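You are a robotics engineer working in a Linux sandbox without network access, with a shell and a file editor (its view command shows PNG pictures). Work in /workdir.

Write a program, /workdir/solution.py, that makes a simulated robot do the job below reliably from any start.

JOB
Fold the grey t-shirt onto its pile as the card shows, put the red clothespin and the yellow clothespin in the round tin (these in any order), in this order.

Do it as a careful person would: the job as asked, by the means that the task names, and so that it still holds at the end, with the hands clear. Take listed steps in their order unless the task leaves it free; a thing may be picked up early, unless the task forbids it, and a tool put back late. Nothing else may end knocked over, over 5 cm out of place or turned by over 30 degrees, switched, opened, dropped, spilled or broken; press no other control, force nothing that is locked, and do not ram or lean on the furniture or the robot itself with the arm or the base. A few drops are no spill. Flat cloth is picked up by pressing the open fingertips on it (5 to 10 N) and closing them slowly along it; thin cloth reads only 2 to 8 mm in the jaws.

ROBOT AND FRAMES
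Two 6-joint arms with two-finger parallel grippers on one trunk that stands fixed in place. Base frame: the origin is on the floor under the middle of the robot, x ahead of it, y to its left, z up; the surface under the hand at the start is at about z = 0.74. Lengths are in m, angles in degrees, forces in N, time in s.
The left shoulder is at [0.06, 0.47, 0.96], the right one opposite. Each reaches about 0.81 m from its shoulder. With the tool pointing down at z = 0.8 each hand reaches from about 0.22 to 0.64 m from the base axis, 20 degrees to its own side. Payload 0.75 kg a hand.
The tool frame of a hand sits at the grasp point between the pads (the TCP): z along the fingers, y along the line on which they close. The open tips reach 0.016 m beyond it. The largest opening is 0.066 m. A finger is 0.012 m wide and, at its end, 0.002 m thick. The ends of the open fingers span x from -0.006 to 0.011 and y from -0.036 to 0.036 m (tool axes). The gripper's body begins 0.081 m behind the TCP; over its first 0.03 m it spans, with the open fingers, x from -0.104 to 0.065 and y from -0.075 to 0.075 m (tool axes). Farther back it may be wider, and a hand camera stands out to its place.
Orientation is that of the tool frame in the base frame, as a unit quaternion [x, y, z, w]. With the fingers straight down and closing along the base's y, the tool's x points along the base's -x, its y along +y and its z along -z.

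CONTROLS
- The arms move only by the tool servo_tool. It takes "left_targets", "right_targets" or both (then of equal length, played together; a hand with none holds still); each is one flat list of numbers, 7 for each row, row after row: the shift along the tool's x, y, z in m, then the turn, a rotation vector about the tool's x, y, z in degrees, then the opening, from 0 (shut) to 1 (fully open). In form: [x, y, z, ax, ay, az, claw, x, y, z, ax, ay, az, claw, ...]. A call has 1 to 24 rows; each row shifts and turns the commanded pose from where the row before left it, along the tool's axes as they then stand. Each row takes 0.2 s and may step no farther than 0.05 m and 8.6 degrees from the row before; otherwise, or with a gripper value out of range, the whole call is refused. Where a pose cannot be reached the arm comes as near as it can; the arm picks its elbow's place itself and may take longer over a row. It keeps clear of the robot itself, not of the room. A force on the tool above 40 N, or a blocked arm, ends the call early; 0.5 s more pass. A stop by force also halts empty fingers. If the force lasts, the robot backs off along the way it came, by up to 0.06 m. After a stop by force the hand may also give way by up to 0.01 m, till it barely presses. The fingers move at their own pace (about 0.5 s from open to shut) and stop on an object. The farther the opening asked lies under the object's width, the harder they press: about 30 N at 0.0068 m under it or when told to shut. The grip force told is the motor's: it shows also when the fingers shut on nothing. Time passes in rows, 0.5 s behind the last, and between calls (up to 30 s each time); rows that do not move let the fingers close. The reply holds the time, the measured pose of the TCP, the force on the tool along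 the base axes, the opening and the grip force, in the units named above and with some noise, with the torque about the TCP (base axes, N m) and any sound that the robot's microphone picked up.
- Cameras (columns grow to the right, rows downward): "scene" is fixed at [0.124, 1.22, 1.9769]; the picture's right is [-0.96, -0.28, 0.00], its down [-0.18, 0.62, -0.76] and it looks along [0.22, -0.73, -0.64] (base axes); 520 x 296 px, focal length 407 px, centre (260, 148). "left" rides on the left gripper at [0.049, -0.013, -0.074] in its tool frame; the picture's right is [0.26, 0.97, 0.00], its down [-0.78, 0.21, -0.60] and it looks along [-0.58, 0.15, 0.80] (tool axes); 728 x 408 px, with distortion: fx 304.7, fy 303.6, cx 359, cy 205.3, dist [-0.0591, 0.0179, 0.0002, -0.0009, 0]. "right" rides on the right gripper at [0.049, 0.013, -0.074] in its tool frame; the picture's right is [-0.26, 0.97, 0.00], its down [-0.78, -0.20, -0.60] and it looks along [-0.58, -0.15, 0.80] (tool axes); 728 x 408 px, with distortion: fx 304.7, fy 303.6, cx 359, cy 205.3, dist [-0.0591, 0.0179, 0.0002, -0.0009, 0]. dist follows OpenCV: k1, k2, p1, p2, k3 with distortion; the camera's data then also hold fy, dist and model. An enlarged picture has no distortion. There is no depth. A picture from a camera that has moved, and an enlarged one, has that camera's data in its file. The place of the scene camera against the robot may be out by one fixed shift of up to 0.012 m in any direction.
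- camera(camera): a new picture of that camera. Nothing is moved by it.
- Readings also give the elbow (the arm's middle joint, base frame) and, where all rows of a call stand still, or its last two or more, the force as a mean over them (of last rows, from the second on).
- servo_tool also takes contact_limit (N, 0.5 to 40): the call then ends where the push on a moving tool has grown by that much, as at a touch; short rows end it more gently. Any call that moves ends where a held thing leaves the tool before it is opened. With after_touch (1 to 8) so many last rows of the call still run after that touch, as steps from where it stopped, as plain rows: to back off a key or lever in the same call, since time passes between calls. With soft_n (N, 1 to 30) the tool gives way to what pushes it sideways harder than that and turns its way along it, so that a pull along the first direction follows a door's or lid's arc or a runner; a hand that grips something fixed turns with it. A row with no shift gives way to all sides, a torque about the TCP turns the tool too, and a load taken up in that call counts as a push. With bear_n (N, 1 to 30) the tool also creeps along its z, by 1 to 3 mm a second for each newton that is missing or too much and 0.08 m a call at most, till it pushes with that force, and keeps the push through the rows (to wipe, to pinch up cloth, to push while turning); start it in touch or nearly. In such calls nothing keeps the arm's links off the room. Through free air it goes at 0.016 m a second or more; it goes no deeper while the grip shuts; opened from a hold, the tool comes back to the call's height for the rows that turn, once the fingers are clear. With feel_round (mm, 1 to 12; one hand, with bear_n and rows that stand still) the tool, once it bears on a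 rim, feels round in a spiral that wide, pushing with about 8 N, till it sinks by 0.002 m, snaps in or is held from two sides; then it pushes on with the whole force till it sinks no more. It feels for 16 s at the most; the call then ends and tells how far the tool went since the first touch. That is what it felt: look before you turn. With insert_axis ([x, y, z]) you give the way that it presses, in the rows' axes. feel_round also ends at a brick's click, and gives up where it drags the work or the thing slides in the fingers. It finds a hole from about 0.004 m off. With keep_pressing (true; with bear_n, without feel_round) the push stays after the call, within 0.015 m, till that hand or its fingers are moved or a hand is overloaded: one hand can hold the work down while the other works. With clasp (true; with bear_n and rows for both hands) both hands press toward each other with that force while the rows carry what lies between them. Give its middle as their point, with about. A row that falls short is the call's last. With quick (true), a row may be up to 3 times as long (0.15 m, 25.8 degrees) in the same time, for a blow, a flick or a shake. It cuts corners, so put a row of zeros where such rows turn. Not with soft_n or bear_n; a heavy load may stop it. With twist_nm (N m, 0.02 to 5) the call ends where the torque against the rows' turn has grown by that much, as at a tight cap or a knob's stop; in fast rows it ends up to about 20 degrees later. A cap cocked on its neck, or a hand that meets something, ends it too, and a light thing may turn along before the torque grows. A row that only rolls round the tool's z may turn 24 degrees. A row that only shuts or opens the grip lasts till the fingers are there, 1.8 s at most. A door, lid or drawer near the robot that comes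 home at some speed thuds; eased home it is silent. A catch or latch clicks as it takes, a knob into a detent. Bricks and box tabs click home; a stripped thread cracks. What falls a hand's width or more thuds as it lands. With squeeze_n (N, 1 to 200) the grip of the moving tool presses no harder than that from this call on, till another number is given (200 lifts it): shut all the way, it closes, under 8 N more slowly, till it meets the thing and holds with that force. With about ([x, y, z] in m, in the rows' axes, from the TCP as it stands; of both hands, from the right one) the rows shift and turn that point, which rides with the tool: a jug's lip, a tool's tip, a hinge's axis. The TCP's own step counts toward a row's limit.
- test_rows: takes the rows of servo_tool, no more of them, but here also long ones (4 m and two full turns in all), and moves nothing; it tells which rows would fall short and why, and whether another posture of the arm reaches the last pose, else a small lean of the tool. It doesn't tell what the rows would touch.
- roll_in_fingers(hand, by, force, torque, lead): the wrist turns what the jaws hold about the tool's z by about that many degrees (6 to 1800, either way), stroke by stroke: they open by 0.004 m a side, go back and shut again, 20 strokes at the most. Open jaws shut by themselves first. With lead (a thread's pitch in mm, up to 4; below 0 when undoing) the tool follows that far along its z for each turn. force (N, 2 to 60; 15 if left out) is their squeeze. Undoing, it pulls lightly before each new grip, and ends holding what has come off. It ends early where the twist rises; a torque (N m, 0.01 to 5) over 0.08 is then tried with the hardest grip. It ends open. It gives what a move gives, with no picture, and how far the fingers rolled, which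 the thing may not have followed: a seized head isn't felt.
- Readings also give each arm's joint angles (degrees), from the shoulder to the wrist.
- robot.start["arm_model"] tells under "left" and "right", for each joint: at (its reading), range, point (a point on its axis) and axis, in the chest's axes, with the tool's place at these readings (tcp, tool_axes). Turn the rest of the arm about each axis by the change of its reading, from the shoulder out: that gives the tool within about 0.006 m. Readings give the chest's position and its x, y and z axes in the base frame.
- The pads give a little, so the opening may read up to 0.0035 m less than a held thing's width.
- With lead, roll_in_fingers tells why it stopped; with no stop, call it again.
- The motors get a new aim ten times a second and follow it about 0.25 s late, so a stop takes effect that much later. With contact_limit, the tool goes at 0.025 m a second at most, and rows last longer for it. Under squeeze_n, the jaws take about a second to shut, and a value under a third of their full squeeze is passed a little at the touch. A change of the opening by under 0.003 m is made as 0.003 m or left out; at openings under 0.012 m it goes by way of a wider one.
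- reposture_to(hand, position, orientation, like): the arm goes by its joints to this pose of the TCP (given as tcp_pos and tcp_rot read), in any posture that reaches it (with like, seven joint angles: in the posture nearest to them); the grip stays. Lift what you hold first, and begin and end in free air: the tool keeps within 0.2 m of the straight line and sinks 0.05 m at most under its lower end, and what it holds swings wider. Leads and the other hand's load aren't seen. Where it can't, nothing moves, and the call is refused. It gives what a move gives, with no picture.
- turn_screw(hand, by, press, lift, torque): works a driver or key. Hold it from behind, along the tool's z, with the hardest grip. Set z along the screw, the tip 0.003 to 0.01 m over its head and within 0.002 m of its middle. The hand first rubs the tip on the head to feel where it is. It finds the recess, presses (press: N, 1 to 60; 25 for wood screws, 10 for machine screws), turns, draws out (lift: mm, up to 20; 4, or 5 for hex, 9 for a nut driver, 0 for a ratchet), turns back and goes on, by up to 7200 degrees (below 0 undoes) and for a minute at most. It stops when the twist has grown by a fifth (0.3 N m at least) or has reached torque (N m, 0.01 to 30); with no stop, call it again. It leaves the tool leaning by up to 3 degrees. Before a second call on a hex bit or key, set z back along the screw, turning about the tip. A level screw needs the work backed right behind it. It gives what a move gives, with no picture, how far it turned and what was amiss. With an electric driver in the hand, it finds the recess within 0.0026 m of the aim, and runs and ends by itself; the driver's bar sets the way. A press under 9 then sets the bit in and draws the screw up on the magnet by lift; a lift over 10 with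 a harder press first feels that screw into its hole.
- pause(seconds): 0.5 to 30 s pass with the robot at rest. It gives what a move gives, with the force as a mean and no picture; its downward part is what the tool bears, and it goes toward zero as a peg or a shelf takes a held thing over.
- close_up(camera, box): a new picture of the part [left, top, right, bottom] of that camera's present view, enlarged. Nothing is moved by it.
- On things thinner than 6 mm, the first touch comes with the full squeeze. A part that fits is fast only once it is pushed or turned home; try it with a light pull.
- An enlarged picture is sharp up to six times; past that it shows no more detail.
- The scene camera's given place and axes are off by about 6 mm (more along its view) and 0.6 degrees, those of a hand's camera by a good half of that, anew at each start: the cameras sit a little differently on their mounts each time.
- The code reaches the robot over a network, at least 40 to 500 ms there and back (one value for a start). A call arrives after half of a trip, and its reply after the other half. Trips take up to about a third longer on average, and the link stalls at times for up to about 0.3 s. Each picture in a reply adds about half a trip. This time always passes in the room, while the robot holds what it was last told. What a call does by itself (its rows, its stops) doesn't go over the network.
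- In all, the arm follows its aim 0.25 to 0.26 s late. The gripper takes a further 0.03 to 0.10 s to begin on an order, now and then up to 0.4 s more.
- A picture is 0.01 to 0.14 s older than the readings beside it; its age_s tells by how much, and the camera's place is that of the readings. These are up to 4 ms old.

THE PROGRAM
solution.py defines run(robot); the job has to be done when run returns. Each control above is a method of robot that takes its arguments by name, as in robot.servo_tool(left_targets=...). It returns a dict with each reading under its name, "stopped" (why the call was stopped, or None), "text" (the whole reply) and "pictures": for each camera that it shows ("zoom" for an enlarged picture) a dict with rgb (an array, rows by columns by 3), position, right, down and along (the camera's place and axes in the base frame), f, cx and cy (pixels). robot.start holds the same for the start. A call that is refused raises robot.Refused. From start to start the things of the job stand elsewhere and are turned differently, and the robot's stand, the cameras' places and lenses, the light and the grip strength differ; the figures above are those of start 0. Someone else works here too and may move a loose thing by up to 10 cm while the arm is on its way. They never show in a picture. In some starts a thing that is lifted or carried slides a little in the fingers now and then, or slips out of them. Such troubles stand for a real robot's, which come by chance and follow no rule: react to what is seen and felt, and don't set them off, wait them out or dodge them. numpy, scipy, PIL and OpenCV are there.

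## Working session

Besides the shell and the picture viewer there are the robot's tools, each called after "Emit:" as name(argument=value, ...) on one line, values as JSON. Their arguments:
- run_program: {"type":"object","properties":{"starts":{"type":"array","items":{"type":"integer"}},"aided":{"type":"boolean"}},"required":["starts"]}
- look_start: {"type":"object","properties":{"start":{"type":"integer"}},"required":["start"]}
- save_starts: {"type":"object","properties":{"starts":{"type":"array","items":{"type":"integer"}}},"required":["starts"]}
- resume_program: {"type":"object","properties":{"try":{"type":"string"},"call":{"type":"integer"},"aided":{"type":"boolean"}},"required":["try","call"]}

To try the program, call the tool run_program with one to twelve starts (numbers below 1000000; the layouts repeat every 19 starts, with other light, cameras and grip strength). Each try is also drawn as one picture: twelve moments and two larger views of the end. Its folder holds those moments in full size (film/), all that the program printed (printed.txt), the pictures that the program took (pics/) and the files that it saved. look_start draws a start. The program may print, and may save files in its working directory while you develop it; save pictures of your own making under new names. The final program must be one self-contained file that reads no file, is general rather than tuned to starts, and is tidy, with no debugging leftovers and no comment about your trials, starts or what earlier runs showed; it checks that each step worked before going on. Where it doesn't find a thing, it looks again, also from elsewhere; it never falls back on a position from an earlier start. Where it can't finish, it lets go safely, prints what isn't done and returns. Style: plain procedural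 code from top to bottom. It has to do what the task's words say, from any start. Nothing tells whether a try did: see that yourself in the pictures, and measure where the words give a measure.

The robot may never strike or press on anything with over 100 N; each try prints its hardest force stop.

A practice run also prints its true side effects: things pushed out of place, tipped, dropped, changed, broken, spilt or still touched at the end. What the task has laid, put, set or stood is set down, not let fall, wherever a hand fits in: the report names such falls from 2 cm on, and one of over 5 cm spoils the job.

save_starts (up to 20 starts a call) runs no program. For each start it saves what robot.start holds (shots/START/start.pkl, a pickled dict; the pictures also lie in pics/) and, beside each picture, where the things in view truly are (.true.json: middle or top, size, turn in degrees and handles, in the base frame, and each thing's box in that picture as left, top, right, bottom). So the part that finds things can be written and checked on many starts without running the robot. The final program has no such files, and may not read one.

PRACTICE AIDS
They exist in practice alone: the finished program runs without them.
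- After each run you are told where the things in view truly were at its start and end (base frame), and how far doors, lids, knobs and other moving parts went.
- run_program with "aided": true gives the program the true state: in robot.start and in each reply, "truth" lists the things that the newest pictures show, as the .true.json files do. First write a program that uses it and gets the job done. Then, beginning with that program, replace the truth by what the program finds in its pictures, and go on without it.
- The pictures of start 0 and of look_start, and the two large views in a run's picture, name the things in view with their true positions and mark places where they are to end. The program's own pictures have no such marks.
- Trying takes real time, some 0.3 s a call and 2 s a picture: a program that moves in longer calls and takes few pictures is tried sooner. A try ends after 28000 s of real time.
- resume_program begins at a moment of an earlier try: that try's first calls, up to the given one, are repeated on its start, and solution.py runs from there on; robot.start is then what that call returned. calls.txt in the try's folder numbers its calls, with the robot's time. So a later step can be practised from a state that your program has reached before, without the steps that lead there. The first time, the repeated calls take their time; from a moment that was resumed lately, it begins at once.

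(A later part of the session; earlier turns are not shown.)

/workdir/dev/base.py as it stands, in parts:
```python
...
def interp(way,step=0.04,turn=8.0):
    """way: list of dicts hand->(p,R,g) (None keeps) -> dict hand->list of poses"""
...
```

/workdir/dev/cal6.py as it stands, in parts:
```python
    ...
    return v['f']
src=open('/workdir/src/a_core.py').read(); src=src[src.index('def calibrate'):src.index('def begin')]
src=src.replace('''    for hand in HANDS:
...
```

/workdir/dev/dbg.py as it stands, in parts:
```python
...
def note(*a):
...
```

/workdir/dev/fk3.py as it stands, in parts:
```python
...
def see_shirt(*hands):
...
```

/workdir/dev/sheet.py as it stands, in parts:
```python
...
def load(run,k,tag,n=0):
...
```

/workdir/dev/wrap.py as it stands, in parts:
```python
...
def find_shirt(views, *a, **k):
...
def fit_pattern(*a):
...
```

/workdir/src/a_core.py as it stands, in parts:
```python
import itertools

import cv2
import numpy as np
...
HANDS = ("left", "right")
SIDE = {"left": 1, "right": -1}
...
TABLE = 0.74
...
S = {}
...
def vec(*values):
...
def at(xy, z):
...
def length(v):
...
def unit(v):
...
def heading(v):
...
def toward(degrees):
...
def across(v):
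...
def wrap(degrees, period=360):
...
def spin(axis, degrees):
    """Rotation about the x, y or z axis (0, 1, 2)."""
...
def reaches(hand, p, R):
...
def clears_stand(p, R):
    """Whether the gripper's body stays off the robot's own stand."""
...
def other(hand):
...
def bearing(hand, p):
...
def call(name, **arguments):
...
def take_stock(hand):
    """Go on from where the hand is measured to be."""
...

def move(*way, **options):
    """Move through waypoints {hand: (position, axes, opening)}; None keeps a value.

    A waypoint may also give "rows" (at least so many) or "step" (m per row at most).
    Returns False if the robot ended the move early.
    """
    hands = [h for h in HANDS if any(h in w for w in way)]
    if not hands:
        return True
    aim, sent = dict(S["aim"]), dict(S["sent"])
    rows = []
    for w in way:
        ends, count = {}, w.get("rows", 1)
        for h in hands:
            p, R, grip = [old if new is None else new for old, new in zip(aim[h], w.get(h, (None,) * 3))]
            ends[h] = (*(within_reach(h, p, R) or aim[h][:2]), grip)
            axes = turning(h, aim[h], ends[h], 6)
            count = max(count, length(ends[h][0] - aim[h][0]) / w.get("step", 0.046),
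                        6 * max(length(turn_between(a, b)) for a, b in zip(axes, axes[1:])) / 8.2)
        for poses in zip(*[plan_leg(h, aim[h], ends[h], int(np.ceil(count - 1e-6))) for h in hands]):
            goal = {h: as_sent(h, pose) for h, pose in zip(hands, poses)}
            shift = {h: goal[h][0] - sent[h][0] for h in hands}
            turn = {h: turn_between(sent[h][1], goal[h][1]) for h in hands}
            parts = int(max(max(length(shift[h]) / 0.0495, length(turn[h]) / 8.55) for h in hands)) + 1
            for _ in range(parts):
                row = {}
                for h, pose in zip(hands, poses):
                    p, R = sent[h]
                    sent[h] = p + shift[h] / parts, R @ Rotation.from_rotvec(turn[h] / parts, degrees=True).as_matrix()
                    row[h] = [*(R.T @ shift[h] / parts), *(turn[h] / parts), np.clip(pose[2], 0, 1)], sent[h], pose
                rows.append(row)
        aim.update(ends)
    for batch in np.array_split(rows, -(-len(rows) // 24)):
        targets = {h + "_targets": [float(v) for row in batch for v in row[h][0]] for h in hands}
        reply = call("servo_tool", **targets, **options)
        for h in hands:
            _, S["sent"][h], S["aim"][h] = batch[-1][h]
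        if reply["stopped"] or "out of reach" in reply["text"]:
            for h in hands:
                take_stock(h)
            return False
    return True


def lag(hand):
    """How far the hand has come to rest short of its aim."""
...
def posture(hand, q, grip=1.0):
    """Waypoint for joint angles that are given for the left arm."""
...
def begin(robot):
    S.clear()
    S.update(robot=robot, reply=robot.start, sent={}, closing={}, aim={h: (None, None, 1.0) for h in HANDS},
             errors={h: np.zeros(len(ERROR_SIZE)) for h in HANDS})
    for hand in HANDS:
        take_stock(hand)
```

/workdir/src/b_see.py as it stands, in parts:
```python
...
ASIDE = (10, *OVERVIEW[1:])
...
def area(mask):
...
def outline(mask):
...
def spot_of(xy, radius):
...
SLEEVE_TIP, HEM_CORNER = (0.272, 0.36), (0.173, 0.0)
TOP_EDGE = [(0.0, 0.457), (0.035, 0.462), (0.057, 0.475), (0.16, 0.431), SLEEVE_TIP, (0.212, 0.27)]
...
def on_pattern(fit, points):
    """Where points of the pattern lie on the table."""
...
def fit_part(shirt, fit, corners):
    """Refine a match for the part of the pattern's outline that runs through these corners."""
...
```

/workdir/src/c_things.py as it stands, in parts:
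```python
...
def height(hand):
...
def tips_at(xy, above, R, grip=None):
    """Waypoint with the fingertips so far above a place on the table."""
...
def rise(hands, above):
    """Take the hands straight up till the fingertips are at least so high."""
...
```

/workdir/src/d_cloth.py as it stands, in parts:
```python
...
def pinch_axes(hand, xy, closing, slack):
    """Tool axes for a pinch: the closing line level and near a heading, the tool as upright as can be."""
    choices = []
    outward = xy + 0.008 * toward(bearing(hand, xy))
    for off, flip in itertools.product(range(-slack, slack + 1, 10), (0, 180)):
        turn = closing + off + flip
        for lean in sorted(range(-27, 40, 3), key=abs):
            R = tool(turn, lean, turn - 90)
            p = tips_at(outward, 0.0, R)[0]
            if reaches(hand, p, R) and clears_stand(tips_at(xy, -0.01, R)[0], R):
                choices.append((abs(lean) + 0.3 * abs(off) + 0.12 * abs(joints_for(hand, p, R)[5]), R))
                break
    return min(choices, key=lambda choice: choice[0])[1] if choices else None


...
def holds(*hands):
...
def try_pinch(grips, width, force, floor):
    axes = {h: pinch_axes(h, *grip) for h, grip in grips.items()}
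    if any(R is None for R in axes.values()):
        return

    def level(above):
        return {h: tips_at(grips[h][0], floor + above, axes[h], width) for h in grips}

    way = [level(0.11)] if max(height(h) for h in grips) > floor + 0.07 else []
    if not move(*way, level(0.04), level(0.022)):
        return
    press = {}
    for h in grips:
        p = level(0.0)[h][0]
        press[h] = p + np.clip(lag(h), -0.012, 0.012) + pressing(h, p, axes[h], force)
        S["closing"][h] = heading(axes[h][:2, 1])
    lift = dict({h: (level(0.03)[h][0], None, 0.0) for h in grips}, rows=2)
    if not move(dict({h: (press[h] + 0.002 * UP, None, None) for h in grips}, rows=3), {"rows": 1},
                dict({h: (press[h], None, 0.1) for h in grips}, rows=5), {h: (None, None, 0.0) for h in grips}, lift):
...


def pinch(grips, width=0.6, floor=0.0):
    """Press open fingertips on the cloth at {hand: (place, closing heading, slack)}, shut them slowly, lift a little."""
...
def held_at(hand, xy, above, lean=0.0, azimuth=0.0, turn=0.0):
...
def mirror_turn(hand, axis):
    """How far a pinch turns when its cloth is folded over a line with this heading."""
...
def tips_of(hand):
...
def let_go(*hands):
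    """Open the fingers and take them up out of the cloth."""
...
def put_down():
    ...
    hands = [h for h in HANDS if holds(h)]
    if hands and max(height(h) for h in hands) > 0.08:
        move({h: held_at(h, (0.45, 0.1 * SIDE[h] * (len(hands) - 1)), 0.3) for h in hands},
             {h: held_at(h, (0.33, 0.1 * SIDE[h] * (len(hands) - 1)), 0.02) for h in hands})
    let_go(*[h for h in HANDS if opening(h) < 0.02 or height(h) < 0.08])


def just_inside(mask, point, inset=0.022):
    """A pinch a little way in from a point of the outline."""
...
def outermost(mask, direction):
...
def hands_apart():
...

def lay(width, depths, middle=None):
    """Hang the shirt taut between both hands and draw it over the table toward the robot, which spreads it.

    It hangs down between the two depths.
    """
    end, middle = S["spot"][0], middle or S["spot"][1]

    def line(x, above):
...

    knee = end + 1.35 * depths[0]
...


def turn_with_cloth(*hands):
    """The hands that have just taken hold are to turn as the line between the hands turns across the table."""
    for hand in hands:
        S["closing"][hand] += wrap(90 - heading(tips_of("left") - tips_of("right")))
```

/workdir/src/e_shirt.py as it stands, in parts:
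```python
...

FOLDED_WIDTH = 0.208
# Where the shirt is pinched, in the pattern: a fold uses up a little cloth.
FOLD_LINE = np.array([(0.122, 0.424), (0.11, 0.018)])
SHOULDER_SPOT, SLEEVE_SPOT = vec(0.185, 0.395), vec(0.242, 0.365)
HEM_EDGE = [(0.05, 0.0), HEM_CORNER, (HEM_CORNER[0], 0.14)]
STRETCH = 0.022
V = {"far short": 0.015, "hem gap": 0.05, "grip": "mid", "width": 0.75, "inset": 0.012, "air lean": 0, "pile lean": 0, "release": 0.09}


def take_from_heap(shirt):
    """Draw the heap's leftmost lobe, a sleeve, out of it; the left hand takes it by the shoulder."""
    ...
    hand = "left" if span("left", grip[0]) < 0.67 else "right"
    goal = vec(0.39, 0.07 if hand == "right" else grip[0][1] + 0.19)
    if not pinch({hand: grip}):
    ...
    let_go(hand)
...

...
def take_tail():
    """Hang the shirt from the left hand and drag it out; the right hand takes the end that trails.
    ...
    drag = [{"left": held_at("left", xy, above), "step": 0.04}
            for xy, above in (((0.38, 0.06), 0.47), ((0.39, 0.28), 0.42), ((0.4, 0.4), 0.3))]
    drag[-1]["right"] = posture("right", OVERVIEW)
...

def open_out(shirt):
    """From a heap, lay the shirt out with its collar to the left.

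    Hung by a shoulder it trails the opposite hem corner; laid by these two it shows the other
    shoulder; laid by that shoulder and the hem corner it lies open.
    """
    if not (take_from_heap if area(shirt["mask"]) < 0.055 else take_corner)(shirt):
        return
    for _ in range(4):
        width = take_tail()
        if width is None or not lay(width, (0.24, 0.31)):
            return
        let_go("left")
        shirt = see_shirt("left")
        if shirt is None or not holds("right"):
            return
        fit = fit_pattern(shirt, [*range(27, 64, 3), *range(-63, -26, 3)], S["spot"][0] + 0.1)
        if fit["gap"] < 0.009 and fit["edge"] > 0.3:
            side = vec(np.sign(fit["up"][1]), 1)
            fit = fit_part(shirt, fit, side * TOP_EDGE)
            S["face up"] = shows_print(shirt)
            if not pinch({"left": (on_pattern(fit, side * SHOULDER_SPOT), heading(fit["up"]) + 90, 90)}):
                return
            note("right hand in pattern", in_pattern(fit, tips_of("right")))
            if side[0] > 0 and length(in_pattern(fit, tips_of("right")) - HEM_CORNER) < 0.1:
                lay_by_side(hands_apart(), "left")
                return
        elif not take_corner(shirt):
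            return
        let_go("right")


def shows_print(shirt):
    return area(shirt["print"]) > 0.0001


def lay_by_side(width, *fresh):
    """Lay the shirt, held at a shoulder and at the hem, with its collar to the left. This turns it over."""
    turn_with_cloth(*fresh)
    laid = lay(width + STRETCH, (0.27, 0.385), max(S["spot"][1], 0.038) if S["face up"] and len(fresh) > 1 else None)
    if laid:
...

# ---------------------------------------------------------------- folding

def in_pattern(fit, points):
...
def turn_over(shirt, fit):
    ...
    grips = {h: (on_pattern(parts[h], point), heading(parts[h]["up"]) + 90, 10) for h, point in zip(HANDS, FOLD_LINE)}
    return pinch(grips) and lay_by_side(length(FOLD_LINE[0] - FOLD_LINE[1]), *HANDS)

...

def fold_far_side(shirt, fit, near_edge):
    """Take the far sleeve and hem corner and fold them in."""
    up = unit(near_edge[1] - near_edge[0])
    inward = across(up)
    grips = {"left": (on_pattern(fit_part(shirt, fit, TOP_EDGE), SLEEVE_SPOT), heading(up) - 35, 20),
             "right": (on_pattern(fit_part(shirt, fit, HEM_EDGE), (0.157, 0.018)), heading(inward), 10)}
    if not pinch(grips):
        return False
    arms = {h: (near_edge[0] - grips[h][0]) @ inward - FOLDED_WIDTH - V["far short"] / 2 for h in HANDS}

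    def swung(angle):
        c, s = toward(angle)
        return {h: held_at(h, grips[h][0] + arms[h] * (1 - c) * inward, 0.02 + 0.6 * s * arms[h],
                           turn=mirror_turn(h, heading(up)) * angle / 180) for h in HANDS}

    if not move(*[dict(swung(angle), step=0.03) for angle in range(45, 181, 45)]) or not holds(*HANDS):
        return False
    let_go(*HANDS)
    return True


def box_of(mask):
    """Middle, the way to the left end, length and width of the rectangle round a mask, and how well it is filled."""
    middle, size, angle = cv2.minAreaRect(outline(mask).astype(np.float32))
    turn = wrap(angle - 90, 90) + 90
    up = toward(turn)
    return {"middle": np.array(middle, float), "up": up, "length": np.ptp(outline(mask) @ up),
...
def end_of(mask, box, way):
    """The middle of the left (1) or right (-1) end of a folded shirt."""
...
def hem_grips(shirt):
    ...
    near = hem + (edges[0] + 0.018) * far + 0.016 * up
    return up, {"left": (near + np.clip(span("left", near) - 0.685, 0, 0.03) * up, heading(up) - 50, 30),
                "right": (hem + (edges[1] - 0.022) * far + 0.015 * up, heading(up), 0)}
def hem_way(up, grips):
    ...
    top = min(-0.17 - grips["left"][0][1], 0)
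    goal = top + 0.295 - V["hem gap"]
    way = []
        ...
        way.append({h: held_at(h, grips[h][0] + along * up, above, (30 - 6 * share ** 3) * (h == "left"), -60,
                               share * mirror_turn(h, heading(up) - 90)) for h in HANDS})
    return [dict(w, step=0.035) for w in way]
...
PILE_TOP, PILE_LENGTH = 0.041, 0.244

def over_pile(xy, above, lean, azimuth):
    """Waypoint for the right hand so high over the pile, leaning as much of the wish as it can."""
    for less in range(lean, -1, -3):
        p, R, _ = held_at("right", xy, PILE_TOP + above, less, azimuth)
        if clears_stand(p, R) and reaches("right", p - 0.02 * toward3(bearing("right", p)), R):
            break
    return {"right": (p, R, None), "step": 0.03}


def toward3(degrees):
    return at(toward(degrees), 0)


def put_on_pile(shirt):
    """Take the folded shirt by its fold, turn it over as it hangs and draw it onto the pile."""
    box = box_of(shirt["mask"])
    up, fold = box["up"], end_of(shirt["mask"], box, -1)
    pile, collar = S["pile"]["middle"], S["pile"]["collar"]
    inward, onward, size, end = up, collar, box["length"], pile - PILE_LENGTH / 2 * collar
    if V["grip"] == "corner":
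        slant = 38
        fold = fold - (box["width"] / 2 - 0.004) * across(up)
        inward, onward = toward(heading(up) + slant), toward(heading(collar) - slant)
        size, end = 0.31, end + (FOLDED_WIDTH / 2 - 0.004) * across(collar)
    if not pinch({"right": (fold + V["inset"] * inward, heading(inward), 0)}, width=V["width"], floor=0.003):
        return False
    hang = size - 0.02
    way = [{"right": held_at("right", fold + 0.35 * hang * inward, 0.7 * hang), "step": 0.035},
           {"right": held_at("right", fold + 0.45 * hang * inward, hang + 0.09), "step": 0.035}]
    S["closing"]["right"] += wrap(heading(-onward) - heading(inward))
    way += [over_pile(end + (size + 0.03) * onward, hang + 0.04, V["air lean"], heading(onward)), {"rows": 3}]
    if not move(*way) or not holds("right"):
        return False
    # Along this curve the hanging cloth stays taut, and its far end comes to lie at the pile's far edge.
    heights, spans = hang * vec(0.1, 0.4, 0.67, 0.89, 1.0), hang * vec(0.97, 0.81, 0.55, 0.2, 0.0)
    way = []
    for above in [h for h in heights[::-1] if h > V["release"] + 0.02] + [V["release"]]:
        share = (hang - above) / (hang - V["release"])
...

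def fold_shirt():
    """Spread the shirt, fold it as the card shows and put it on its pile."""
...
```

```bash
cd /workdir; cp -r src /tmp/src_013; python - <<'E'
import re
def sub(path, old, new):
    s=open(path).read(); assert s.count(old)==1,(path,old,s.count(old)); open(path,'w').write(s.replace(old,new))
A,D,E='src/a_core.py','src/d_cloth.py','src/e_shirt.py'
sub(A,"import itertools\n","import itertools\nimport re\n")
sub(A,"def move(*way, **options):","def move(*way, tries=3):")
sub(A,"""    Returns False if the robot ended the move early.
""","""    Returns False if the robot ended the move early. High over the table, where the joints' friction
    alone can pass for a push, the move is taken up again after a stop.
""")
sub(A,"    for w in way:\n        ends, count","    for n, w in enumerate(way):\n        ends, count")
sub(A,"                row = {}\n","                row = {\"waypoint\": n}\n")
sub(A,"call(\"servo_tool\", **targets, **options)","call(\"servo_tool\", **targets)")
sub(A,"""                take_stock(h)
            return False
""","""                take_stock(h)
            pushed = re.match(r"stopped in row (\\d+).*force", reply["stopped"] or "")
            if pushed and tries > 1 and all(S["aim"][h][0][2] > TABLE + 0.2 for h in hands):
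                return move(*way[batch[min(int(pushed[1]), len(batch)) - 1]["waypoint"]:], tries=tries - 1)
            return False
""")
sub(D,"choices.append((abs(lean) + 0.3 * abs(off) + 0.12","choices.append((abs(lean) + 30 * abs(off) / max(slack, 1) + 0.12")
sub(D,"""        S["closing"][h] = heading(axes[h][:2, 1])
""","""        S["closing"][h], S["axes"][h] = heading(axes[h][:2, 1]), axes[h]
""")
sub(A,"sent={}, closing={},","sent={}, closing={}, axes={},")
sub(D,"""    if hands and max(height(h) for h in hands) > 0.08:
        move({h: held_at(h, (0.45, 0.1 * SIDE[h] * (len(hands) - 1)), 0.3) for h in hands},
             {h: held_at(h, (0.33, 0.1 * SIDE[h] * (len(hands) - 1)), 0.02) for h in hands})
""","""    if hands and max(height(h) for h in hands) > 0.08:
        if len(hands) == 1:
            rise([other(hands[0])], 0.15)
            move({other(hands[0]): posture(other(hands[0]), ASIDE)})
        move(*[{h: held_at(h, (x, 0.12 * SIDE[h] * (len(hands) - 1)), above) for h in hands}
               for x, above in ((0.45, 0.5), (0.58, 0.35), (0.33, 0.02))])
""")
sub(D,"""def lay(width, depths, middle=None):""","""def lay(width, depths, middle):""")
sub(D,"""    It hangs down between the two depths.
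    \"\"\"
    end, middle = S["spot"][0], middle or S["spot"][1]
""","""    It hangs down between the two depths; the middle between the hands is at the given y.
    \"\"\"
    end = S["spot"][0]
""")
s=open(E).read()
a=s.index("FOLDED_WIDTH ="); b=s.index("def take_from_heap")
s=s[:a]+'''FOLDED_WIDTH = 0.208
# Where the shirt is pinched, in the pattern: a fold uses up a little cloth.
FOLD_LINE = np.array([(0.122, 0.424), (0.11, 0.018)])
SHOULDER_SPOT = vec(0.185, 0.395)
HEM_EDGE = [(0.05, 0.0), HEM_CORNER, (HEM_CORNER[0], 0.14)]
STRETCH = 0.022
V = {}


'''+s[b:]
s=s.replace('''goal = vec(0.39, 0.07 if hand == "right" else grip[0][1] + 0.19)''','''goal = vec(0.39, 0.07 if hand == "right" else min(grip[0][1] + 0.19, S["left"] - 0.08))''')
s=s.replace('''(((0.38, 0.06), 0.47), ((0.39, 0.28), 0.42), ((0.4, 0.4), 0.3))]''','''(((0.38, -0.08), 0.54), ((0.38, -0.02), 0.47), ((0.39, 0.19), 0.42), ((0.4, 0.31), 0.3))]''')
a=s.index("def open_out"); b=s.index("def shows_print")
s=s[:a]+'''def open_out(shirt):
    """From a heap, lay the shirt out with its collar to the left.

    Hung by a shoulder it trails the opposite hem corner. Laid by these two it shows the other hem
    corner or the other shoulder. Laid by a shoulder and the hem corner below it, it lies open.
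    """
    if not (take_from_heap if area(shirt["mask"]) < 0.055 else take_corner)(shirt):
        return
    for _ in range(4):
        width = take_tail()
        if width is None or not lay(width, (0.24, 0.31), S["spot"][1] - 0.04):
            return
        let_go("right")
        shirt = see_shirt("right")
        if shirt is None or not holds("left"):
            return
        fit = fit_pattern(shirt, [c + off for c in (45, 135, -45) for off in range(-18, 19, 3)], S["spot"][0] + 0.1)
        collar, clear = heading(fit["up"]), fit["gap"] < 0.009 and fit["edge"] > 0.3
        S["face up"] = shows_print(shirt) and collar < 90
        note("left hand in pattern", in_pattern(fit, tips_of("left")))
        if clear and collar > 90 and in_pattern(fit, tips_of("left"))[1] > 0.35:
            if pinch({"right": just_inside(shirt["mask"], outermost(shirt["mask"], 0))}):
                lay_by_side(hands_apart(), S["spot"][1])
            return
        let_go("left")
        grips = {"left": just_inside(shirt["mask"], outermost(shirt["mask"], -90 if clear else 15))}
        if clear and collar < 90:
            side = vec(np.sign(collar), 1)
            fit = fit_part(shirt, fit, side * TOP_EDGE)
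            grips["left"] = on_pattern(fit, side * SHOULDER_SPOT), heading(fit["up"]) + 90, 90
            if collar > 0:
                grips["right"] = just_inside(shirt["mask"], outermost(shirt["mask"], -110))
        if not pinch(grips):
            return
        if "right" in grips:
            lay_by_side(hands_apart(), S["spot"][1])
            return


'''+s[b:]
a=s.index("def lay_by_side"); b=s.index("# ---------------------------------------------------------------- folding")
s=s[:a]+'''def lay_by_side(width, middle):
    """Lay the shirt, held at a shoulder and at the hem, with its collar to the left. This turns it over."""
    turn_with_cloth()
    laid = lay(width + STRETCH, (0.27, 0.385), middle)
    if laid:
        S["face up"] = not S["face up"]
        let_go(*HANDS)
    return laid


'''+s[b:]
s=s.replace("lay_by_side(length(FOLD_LINE[0] - FOLD_LINE[1]), *HANDS)",'lay_by_side(length(FOLD_LINE[0] - FOLD_LINE[1]), max(S["spot"][1], 0.038))')
a=s.index("def fold_far_side"); b=s.index("def box_of")
s=s[:a]+'''def fold_far_side(shirt, fit, near_edge):
    """Take the far sleeve and hem corner and fold them in."""
    up = unit(near_edge[1] - near_edge[0])
    inward = across(up)
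    spot, closing, width = V["sleeve"]
    grips = {"left": (on_pattern(fit_part(shirt, fit, TOP_EDGE), spot), heading(up) + closing, 20),
             "right": (on_pattern(fit_part(shirt, fit, HEM_EDGE), (0.157, 0.018)), heading(inward), 10)}
    if not pinch(grips, width):
        return False
    arms = {h: (near_edge[0] - grips[h][0]) @ inward - FOLDED_WIDTH - 0.009 for h in HANDS}

    def swung(angle):
        c, s = toward(angle)
        w = {h: tips_at(grips[h][0] + arms[h] * (1 - c) * inward, 0.02 + V["arch"] * s * arms[h],
                        spin(2, mirror_turn(h, heading(up)) * angle / 180) @ S["axes"][h]) for h in HANDS}
        if angle == 180:
            w["left"] = w["left"][0] + V["sleeve release"] * at(-0.25 * inward, 1), *w["left"][1:]
        return w

    if not move(*[dict(swung(angle), step=0.03) for angle in range(45, 181, 45)]) or not holds(*HANDS):
        return False
    let_go(*HANDS)
    return True


'''+s[b:]
s=s.replace('''* up, heading(up) - 50, 30),''','''* up, heading(up) - 32, 30),''')
s=s.replace('''top + 0.295 - V["hem gap"]''','''top + 0.295 - 0.06''')
s=s.replace('''share * mirror_turn(h, heading(up) - 90)) for h in HANDS})''','''V["hem turn"] * share * mirror_turn(h, heading(up) - 90)) for h in HANDS})''')
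a=s.index("def over_pile"); b=s.index("def fold_shirt")
s=s[:a]+'''def over_pile(xy, above, lean, azimuth):
    """Waypoint for the right hand so high over the pile, leaning as much of the wish as it can."""
    for less in range(int(lean), -1, -3):
        p, R, _ = held_at("right", xy, PILE_TOP + above, less, azimuth)
        if clears_stand(p, R) and reaches("right", p - 0.02 * at(toward(bearing("right", p)), 0), R):
            break
    return {"right": (p, R, None), "step": 0.03}


def put_on_pile(shirt):
    """Take the folded shirt by its fold, turn it over as it hangs and draw it onto the pile."""
    box = box_of(shirt["mask"])
    up, fold = box["up"], end_of(shirt["mask"], box, -1)
    collar = S["pile"]["collar"]
    far_edge = S["pile"]["middle"] + box["length"] / 2 * collar
    if not pinch({"right": (fold + V["inset"] * up, heading(up), 0)}, width=V["width"], floor=0.003):
        return False
    hang = box["length"] - V["inset"] - 0.033 * V["width"] + 0.015
    way = [{"right": held_at("right", fold + 0.45 * hang * up, 0.7 * hang), "step": 0.035},
           {"right": held_at("right", fold + 0.55 * hang * up, hang + 0.1), "step": 0.035}]
    S["closing"]["right"] += wrap(heading(-collar) - heading(up))
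    way += [over_pile(far_edge + V["drag"] * collar, hang + 0.05, V["air lean"], heading(collar)), {"rows": 3}]
    if not move(*way) or not holds("right"):
        return False
    # Along this curve the hanging cloth stays taut, and its far end comes to lie at the pile's far edge.
    heights, spans = hang * vec(0.1, 0.4, 0.67, 0.89, 1.0), hang * vec(0.97, 0.81, 0.55, 0.2, 0.0)
    way = []
    for above in [h for h in heights[::-1] if h > V["release"] + 0.02] + [V["release"]]:
        share = (hang - above) / (hang - V["release"])
        xy = far_edge + (V["drag"] * (1 - share) - np.interp(above, heights, spans)) * collar
        way.append(over_pile(xy, above, V["air lean"] + share * (V["pile lean"] - V["air lean"]), heading(collar)))
    move(*way)
    let_go("right")
    return True


'''+s[b:]
open(E,'w').write(s)
sub(D,'''def turn_with_cloth(*hands):
    """The hands that have just taken hold are to turn as the line between the hands turns across the table."""
    for hand in hands:''','''def turn_with_cloth():
    """The hands are to turn as the line between them turns across the table."""
    for hand in HANDS:''')
E
grep -n "move(.*contact\|move(.*=" src/*.py | grep -v "rows=\|step=" | head
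cat > /tmp/t1.py <<'E'
import sys; sys.path.insert(0,'/workdir/dev')
from big import *
for k in (1,2,3,4,6,7,8,11,14,15,18):
    notes=open(f'/workdir/runs/013_start{k}/notes.txt').read().splitlines()
    fs=sorted(glob.glob(f'/workdir/runs/013_start{k}/*_see.pkl'))
    for n,f in enumerate(fs):
        c=int(os.path.basename(f)[:3])
        l=[x for x in notes if x.startswith(f'#{c-3} ') and ' lay (' in x and '0.24, 0.31' in x]
        if not l: continue
        V_=load('013',str(k),'see',n); sh=find_shirt(V_)
        if sh is None: continue
        w=float(l[0].split('lay (')[1].split(',')[0])
        fit=fit_pattern(sh,[c+o for c in (45,135,-45) for o in range(-18,19,3)],S['spot'][0]+.1)
        lp=(vec(S['spot'][0],S['spot'][1]+w/2)-fit['hem'])@np.array([-across(fit['up']),fit['up']]).T
        t=[t for t in S['truth'] if t['name']=='grey t-shirt'][0]; oc=np.array(t['own_corners'])[:,:2]
        ap=outermost(sh['mask'],0); names='hemA hemB slvB slvA'.split()
        print(k,c,'w %.2f'%w,round(heading(fit['up'])),'gap %.4f edge %.2f'%(fit['gap'],fit['edge']),lp.round(3),'apex',ap.round(3),names[np.linalg.norm(oc-ap,axis=1).argmin()],'left',names[np.linalg.norm(oc-(S['spot'][0],S['spot'][1]+w/2),axis=1).argmin()])
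E
cat dev/big.py | head -8; cat dev/ld.py; python /tmp/t1.py
```

```text
src/a_core.py:207:def move(*way, tries=3):
src/a_core.py:250:                return move(*way[batch[min(int(pushed[1]), len(batch)) - 1]["waypoint"]:], tries=tries - 1)
import sys; sys.path.insert(0,'/workdir/dev')
from sheet import *
def fine(V,box,z=TABLE+.004,res=0.0007):
    X,Y=np.meshgrid(np.arange(box[1],box[0],-res),np.arange(box[3],box[2],-res),indexing='ij'); P=np.dstack([X,Y,X*0+z]); best=np.full(X.shape,9.); out=np.zeros(X.shape+(3,),np.uint8)
    for v in V:
        px,place=pixels_of(v,P); sl=np.hypot(X-place[0],Y-place[1])/(place[2]-z); ok=(cv2.remap(v['clear'],px,None,cv2.INTER_NEAREST)>0)&(sl<best)
        out[ok]=cv2.remap(v['picture']['rgb'],px,None,cv2.INTER_CUBIC)[ok]; best[ok]=sl[ok]
    out=(255*(out/255)**0.6).astype(np.uint8)[...,::-1].copy()
import sys,glob,pickle,json,os; sys.path.insert(0,'/workdir/dev')
import numpy as np, cv2
from mont import mont
np.set_printoptions(precision=3,suppress=True,linewidth=200)
for f in sorted(glob.glob('/workdir/src/[a-y]_*.py')): exec(compile(open(f).read(),f,'exec'))
def load_survey(k):
    v,e=pickle.load(open(glob.glob(f'/workdir/runs/00[56]_start{k}/027_survey.pkl')[0],'rb')); S.clear(); S['errors']=e; [x.setdefault('other',(vec(0,0,5),np.eye(3))) for x in v]; return v
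def truth(k): return json.load(open(f'/workdir/shots/{k%19}/pics/000_scene.true.json'))['things']
def th(k,name): return next((t for t in truth(k) if t['name']==name),None)
def show(im,label='',box=None):
    im=np.asarray(im)
    if im.ndim==2: im=np.dstack([im*(255 if im.dtype==bool else 1)]*3)
    im=np.clip(im,0,255).astype(np.uint8)
    if box: (c0,r0),(c1,r1)=cell_of(np.array(box).reshape(2,2).T); im=im[max(r0,0):r1,max(c0,0):c1]
    im=im[::-1,::-1,::-1].copy(); cv2.putText(im,str(label),(3,16),0,0.55,(0,255,0),1,cv2.LINE_AA); return im
def draw(im,pts,col,closed=True): cv2.polylines(im,[cell_of(np.array(pts))],closed,col,1)
def dot(im,p,col,r=3): cv2.circle(im,tuple(int(v) for v in cell_of(np.array(p))),r,col,-1)
1 122 w 0.44 -39 gap 0.0043 edge 0.67 [-0.119  0.068] apex [0.602 0.108] slvA left hemA
1 140 w 0.41 39 gap 0.0064 edge 0.52 [-0.154  0.381] apex [0.55  0.032] hemA left slvA
2 149 w 0.43 48 gap 0.0051 edge 0.57 [-0.162  0.381] apex [ 0.586 -0.026] slvB left slvA
2 174 w 0.45 45 gap 0.0043 edge 0.66 [-0.193  0.357] apex [ 0.61  -0.048] slvB left slvA
2 199 w 0.45 54 gap 0.0068 edge 0.54 [-0.141  0.398] apex [0.59  0.016] slvB left slvA
3 140 w 0.43 51 gap 0.0035 edge 0.62 [-0.167  0.393] apex [ 0.602 -0.024] slvB left slvA
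4 114 w 0.40 117 gap 0.0099 edge 0.59 [0.133 0.426] apex [ 0.502 -0.188] slvB left hemA
4 132 w 0.47 153 gap 0.0090 edge 0.56 [0.189 0.379] apex [0.6   0.016] slvB left hemB
6 108 w 0.42 -36 gap 0.0035 edge 0.69 [-0.116  0.078] apex [0.606 0.21 ] slvA left hemA
6 125 w 0.42 54 gap 0.0049 edge 0.59 [-0.149  0.369] apex [0.62  0.012] slvB left slvA
7 142 w 0.41 -42 gap 0.0039 edge 0.62 [-0.112  0.076] apex [0.588 0.102] slvA left hemA
7 159 w 0.40 54 gap 0.0061 edge 0.59 [-0.152  0.373] apex [0.612 0.002] slvB left slvA
8 95 w 0.43 126 gap 0.0107 edge 0.50 [0.149 0.393] apex [ 0.53  -0.016] hemA left slvA
8 112 w 0.41 -42 gap 0.0035 edge 0.62 [-0.121  0.09 ] apex [0.586 0.184] slvA left hemA
8 207 w 0.44 -30 gap 0.0052 edge 0.29 [-0.328  0.181] apex [0.432 0.018] hemA left hemB
11 171 w 0.42 60 gap 0.0033 edge 0.54 [-0.117  0.411] apex [0.62  0.042] slvA left slvB
14 121 w 0.45 138 gap 0.0061 edge 0.37 [0.191 0.357] apex [0.546 0.022] hemA left slvA
14 138 w 0.44 150 gap 0.0071 edge 0.53 [0.161 0.354] apex [0.594 0.118] slvA left hemA
14 156 w 0.41 135 gap 0.0043 edge 0.40 [0.15  0.373] apex [0.572 0.006] hemA left slvA
14 180 w 0.41 -42 gap 0.0013 edge 0.60 [-0.129  0.094] apex [0.592 0.176] slvA left hemA
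15 110 w 0.41 -33 gap 0.0028 edge 0.65 [-0.12  0.11] apex [0.578 0.132] slvA left hemA
15 127 w 0.41 42 gap 0.0059 edge 0.56 [-0.165  0.38 ] apex [ 0.556 -0.076] slvB left slvA
18 176 w 0.42 27 gap 0.0110 edge 0.46 [-0.156  0.382] apex [ 0.482 -0.046] slvB left hemB
18 194 w 0.46 150 gap 0.0132 edge 0.49 [0.205 0.366] apex [0.55  0.064] slvA left hemA
```

```bash
cd /workdir; sed -i "s/x.startswith(f'#{c-3} ')/x.startswith((f'#{c-4} ',f'#{c-5} '))/; s/for c in (45,135,-45) for o in range(-18,19,3)\],S\['spot'\]\[0\]+.1)/for c in (45,135,-45) for o in range(-18,19,3)],S['spot'][0]+float(sys.argv[1]))/" /tmp/t1.py; python /tmp/t1.py 0.1; python /tmp/t1.py 0.14
```

```text
1 104 w 0.45 129 gap 0.0090 edge 0.49 [0.14  0.395] apex [ 0.56  -0.016] hemA left slvA
2 111 w 0.42 51 gap 0.0101 edge 0.47 [-0.126  0.463] apex [ 0.53  -0.016] hemA left slvA
3 102 w 0.43 63 gap 0.0086 edge 0.48 [-0.109  0.499] apex [ 0.56  -0.014] hemA left slvA
4 151 w 0.43 -45 gap 0.0068 edge 0.57 [-0.131  0.089] apex [0.568 0.074] slvB left hemB
6 90 w 0.43 129 gap 0.0064 edge 0.48 [0.14  0.375] apex [0.55 0.  ] hemA left slvA
7 124 w 0.44 132 gap 0.0069 edge 0.48 [0.149 0.382] apex [ 0.558 -0.002] hemA left slvA
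11 116 w 0.43 -27 gap 0.0193 edge 0.80 [-0.127  0.081] apex [ 0.674 -0.034] hemA left slvB
14 102 w 0.44 129 gap 0.0089 edge 0.51 [0.131 0.397] apex [ 0.58 -0.01] hemA left slvA
15 92 w 0.44 132 gap 0.0071 edge 0.46 [0.164 0.387] apex [ 0.552 -0.02 ] hemA left slvA
18 92 w 0.42 132 gap 0.0060 edge 0.44 [0.168 0.385] apex [ 0.544 -0.034] hemA left slvA
1 104 w 0.45 126 gap 0.0042 edge 0.33 [0.123 0.397] apex [ 0.56  -0.016] hemA left slvA
2 111 w 0.42 51 gap 0.0048 edge 0.32 [-0.126  0.463] apex [ 0.53  -0.016] hemA left slvA
3 102 w 0.43 129 gap 0.0047 edge 0.33 [0.133 0.392] apex [ 0.56  -0.014] hemA left slvA
4 151 w 0.43 -45 gap 0.0048 edge 0.48 [-0.136  0.089] apex [0.568 0.074] slvB left hemB
6 90 w 0.43 126 gap 0.0026 edge 0.31 [0.124 0.378] apex [0.55 0.  ] hemA left slvA
7 124 w 0.44 129 gap 0.0025 edge 0.31 [0.132 0.386] apex [ 0.558 -0.002] hemA left slvA
11 116 w 0.43 39 gap 0.0175 edge 0.71 [-0.211  0.294] apex [ 0.674 -0.034] hemA left slvB
14 102 w 0.44 129 gap 0.0047 edge 0.34 [0.131 0.397] apex [ 0.58 -0.01] hemA left slvA
15 92 w 0.44 126 gap 0.0020 edge 0.31 [0.133 0.398] apex [ 0.552 -0.02 ] hemA left slvA
18 92 w 0.42 126 gap 0.0019 edge 0.29 [0.143 0.398] apex [ 0.544 -0.034] hemA left slvA
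```

```bash
cd /workdir; cat > /tmp/t1.py <<'E'
import sys; sys.path.insert(0,'/workdir/dev')
from big import *
for k in (1,2,3,4,6,7,8,11,14,15,18):
    notes=open(f'/workdir/runs/013_start{k}/notes.txt').read().splitlines()
    fs=sorted(glob.glob(f'/workdir/runs/013_start{k}/*_see.pkl'))
    for n,f in enumerate(fs):
        c=int(os.path.basename(f)[:3])
        l=[x for x in notes if x.startswith((f'#{c-3} ',f'#{c-4} ',f'#{c-5} ')) and ' lay (' in x and '0.24, 0.31' in x]
        if not l: continue
        V_=load('013',str(k),'see',n); sh=find_shirt(V_)
        if sh is None: continue
        w=float(l[0].split('lay (')[1].split(',')[0]); L=vec(S['spot'][0],S['spot'][1]+w/2)
        t=[t for t in S['truth'] if t['name']=='grey t-shirt'][0]; oc=np.array(t['own_corners'])[:,:2]
        ap=outermost(sh['mask'],0); names='hemA hemB slvB slvA'.split(); s=''
        for c0,e in ((132,(.14,.39)),(48,(-.155,.385)),(-39,(-.12,.085))):
            fit=fit_pattern(sh,range(c0-12,c0+13,3),ap[0]-0.15)
            lp=(L-fit['hem'])@np.array([-across(fit['up']),fit['up']]).T
            s+=' | %4d %.4f %.3f'%(round(heading(fit['up'])),fit['gap'],length(lp-e))
        m=sh['mask']&spot_of(ap,.17); o=outline(m).astype(np.float32); tri=cv2.minEnclosingTriangle(o[:,None]*1000)[0]/1e6
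        print('%2d %3d'%(k,c),names[np.linalg.norm(oc-ap,axis=1).argmin()],names[np.linalg.norm(oc-L,axis=1).argmin()],s,'| d %.3f conv %.3f ang %.0f'%(length(ap-L),area(m)/cv2.contourArea(cv2.convexHull(o)),area(m)/(np.pi*.17**2)*360))
E
python /tmp/t1.py | sort -k3,4
```

```text
 8 207 hemA hemB  |  135 0.0151 0.100 |   36 0.0089 0.080 |  -27 0.0138 0.214 | d 0.301 conv 0.973 ang 129
 1 104 hemA slvA  |  129 0.0065 0.005 |   60 0.0087 0.118 |  -48 0.0248 0.086 | d 0.407 conv 1.000 ang 93
 1 140 hemA slvA  |  135 0.0190 0.039 |   39 0.0056 0.004 |  -30 0.0213 0.122 | d 0.351 conv 0.948 ang 128
 2 111 hemA slvA  |  129 0.0115 0.009 |   51 0.0118 0.083 |  -27 0.0189 0.167 | d 0.378 conv 0.990 ang 108
 3 102 hemA slvA  |  129 0.0071 0.008 |   60 0.0082 0.114 |  -30 0.0252 0.150 | d 0.398 conv 1.002 ang 94
 6  90 hemA slvA  |  129 0.0049 0.015 |   60 0.0114 0.119 |  -30 0.0221 0.160 | d 0.383 conv 0.951 ang 90
 7 124 hemA slvA  |  129 0.0056 0.009 |   60 0.0109 0.113 |  -48 0.0252 0.080 | d 0.393 conv 0.996 ang 95
 8  95 hemA slvA  |  126 0.0105 0.010 |   36 0.0124 0.029 |  -27 0.0189 0.183 | d 0.381 conv 0.923 ang 101
14 102 hemA slvA  |  129 0.0065 0.011 |   60 0.0087 0.112 |  -30 0.0254 0.146 | d 0.405 conv 1.002 ang 92
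14 121 hemA slvA  |  138 0.0061 0.060 |   36 0.0206 0.052 |  -48 0.0165 0.104 | d 0.360 conv 0.930 ang 100
14 156 hemA slvA  |  132 0.0022 0.016 |   60 0.0159 0.111 |  -51 0.0239 0.070 | d 0.379 conv 0.999 ang 95
15  92 hemA slvA  |  129 0.0057 0.011 |   60 0.0097 0.131 |  -48 0.0250 0.096 | d 0.403 conv 0.997 ang 94
18  92 hemA slvA  |  129 0.0055 0.017 |   60 0.0082 0.138 |  -51 0.0218 0.106 | d 0.401 conv 1.001 ang 91
11 116 hemA slvB  |  120 0.0225 0.202 |   39 0.0148 0.107 |  -27 0.0155 0.013 | d 0.477 conv 0.981 ang 96
 1 122 slvA hemA  |  144 0.0176 0.047 |   60 0.0249 0.029 |  -39 0.0035 0.017 | d 0.360 conv 0.990 ang 142
 6 108 slvA hemA  |  144 0.0196 0.068 |   60 0.0268 0.016 |  -36 0.0026 0.009 | d 0.327 conv 0.969 ang 101
 7 142 slvA hemA  |  144 0.0163 0.037 |   60 0.0242 0.031 |  -42 0.0039 0.012 | d 0.345 conv 0.986 ang 138
 8 112 slvA hemA  |  144 0.0166 0.056 |   60 0.0234 0.033 |  -42 0.0033 0.006 | d 0.311 conv 0.975 ang 97
14 138 slvA hemA  |  144 0.0098 0.024 |   36 0.0228 0.030 |  -51 0.0075 0.031 | d 0.339 conv 0.975 ang 106
14 180 slvA hemA  |  144 0.0163 0.054 |   39 0.0255 0.039 |  -42 0.0012 0.012 | d 0.309 conv 0.966 ang 97
15 110 slvA hemA  |  144 0.0202 0.070 |   60 0.0266 0.015 |  -33 0.0028 0.025 | d 0.322 conv 0.996 ang 152
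18 194 slvA hemA  |  144 0.0136 0.044 |   36 0.0199 0.044 |  -27 0.0166 0.155 | d 0.348 conv 0.980 ang 124
11 171 slvA slvB  |  129 0.0120 0.092 |   60 0.0036 0.046 |  -48 0.0280 0.021 | d 0.386 conv 0.953 ang 90
 4 114 slvB hemA  |  120 0.0118 0.040 |   36 0.0223 0.038 |  -27 0.0200 0.168 | d 0.420 conv 0.888 ang 71
 4 132 slvB hemB  |  144 0.0091 0.012 |   45 0.0148 0.094 |  -51 0.0083 0.066 | d 0.369 conv 0.962 ang 108
 4 151 slvB hemB  |  144 0.0126 0.049 |   39 0.0214 0.015 |  -45 0.0053 0.017 | d 0.304 conv 0.943 ang 104
18 176 slvB hemB  |  144 0.0216 0.114 |   36 0.0132 0.037 |  -27 0.0183 0.168 | d 0.374 conv 0.882 ang 111
 2 149 slvB slvA  |  135 0.0192 0.059 |   48 0.0041 0.004 |  -39 0.0250 0.049 | d 0.427 conv 0.941 ang 92
 2 174 slvB slvA  |  135 0.0217 0.070 |   45 0.0030 0.047 |  -48 0.0266 0.032 | d 0.466 conv 0.943 ang 88
 2 199 slvB slvA  |  135 0.0138 0.057 |   54 0.0065 0.023 |  -39 0.0225 0.043 | d 0.408 conv 0.960 ang 97
 3 140 slvB slvA  |  132 0.0186 0.061 |   51 0.0022 0.010 |  -39 0.0260 0.038 | d 0.436 conv 0.953 ang 89
 6 125 slvB slvA  |  129 0.0166 0.106 |   54 0.0031 0.017 |  -39 0.0264 0.016 | d 0.422 conv 0.964 ang 89
 7 159 slvB slvA  |  132 0.0176 0.093 |   54 0.0026 0.012 |  -39 0.0254 0.021 | d 0.417 conv 0.964 ang 93
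15 127 slvB slvA  |  138 0.0209 0.029 |   42 0.0061 0.011 |  -30 0.0212 0.108 | d 0.434 conv 0.958 ang 96
```

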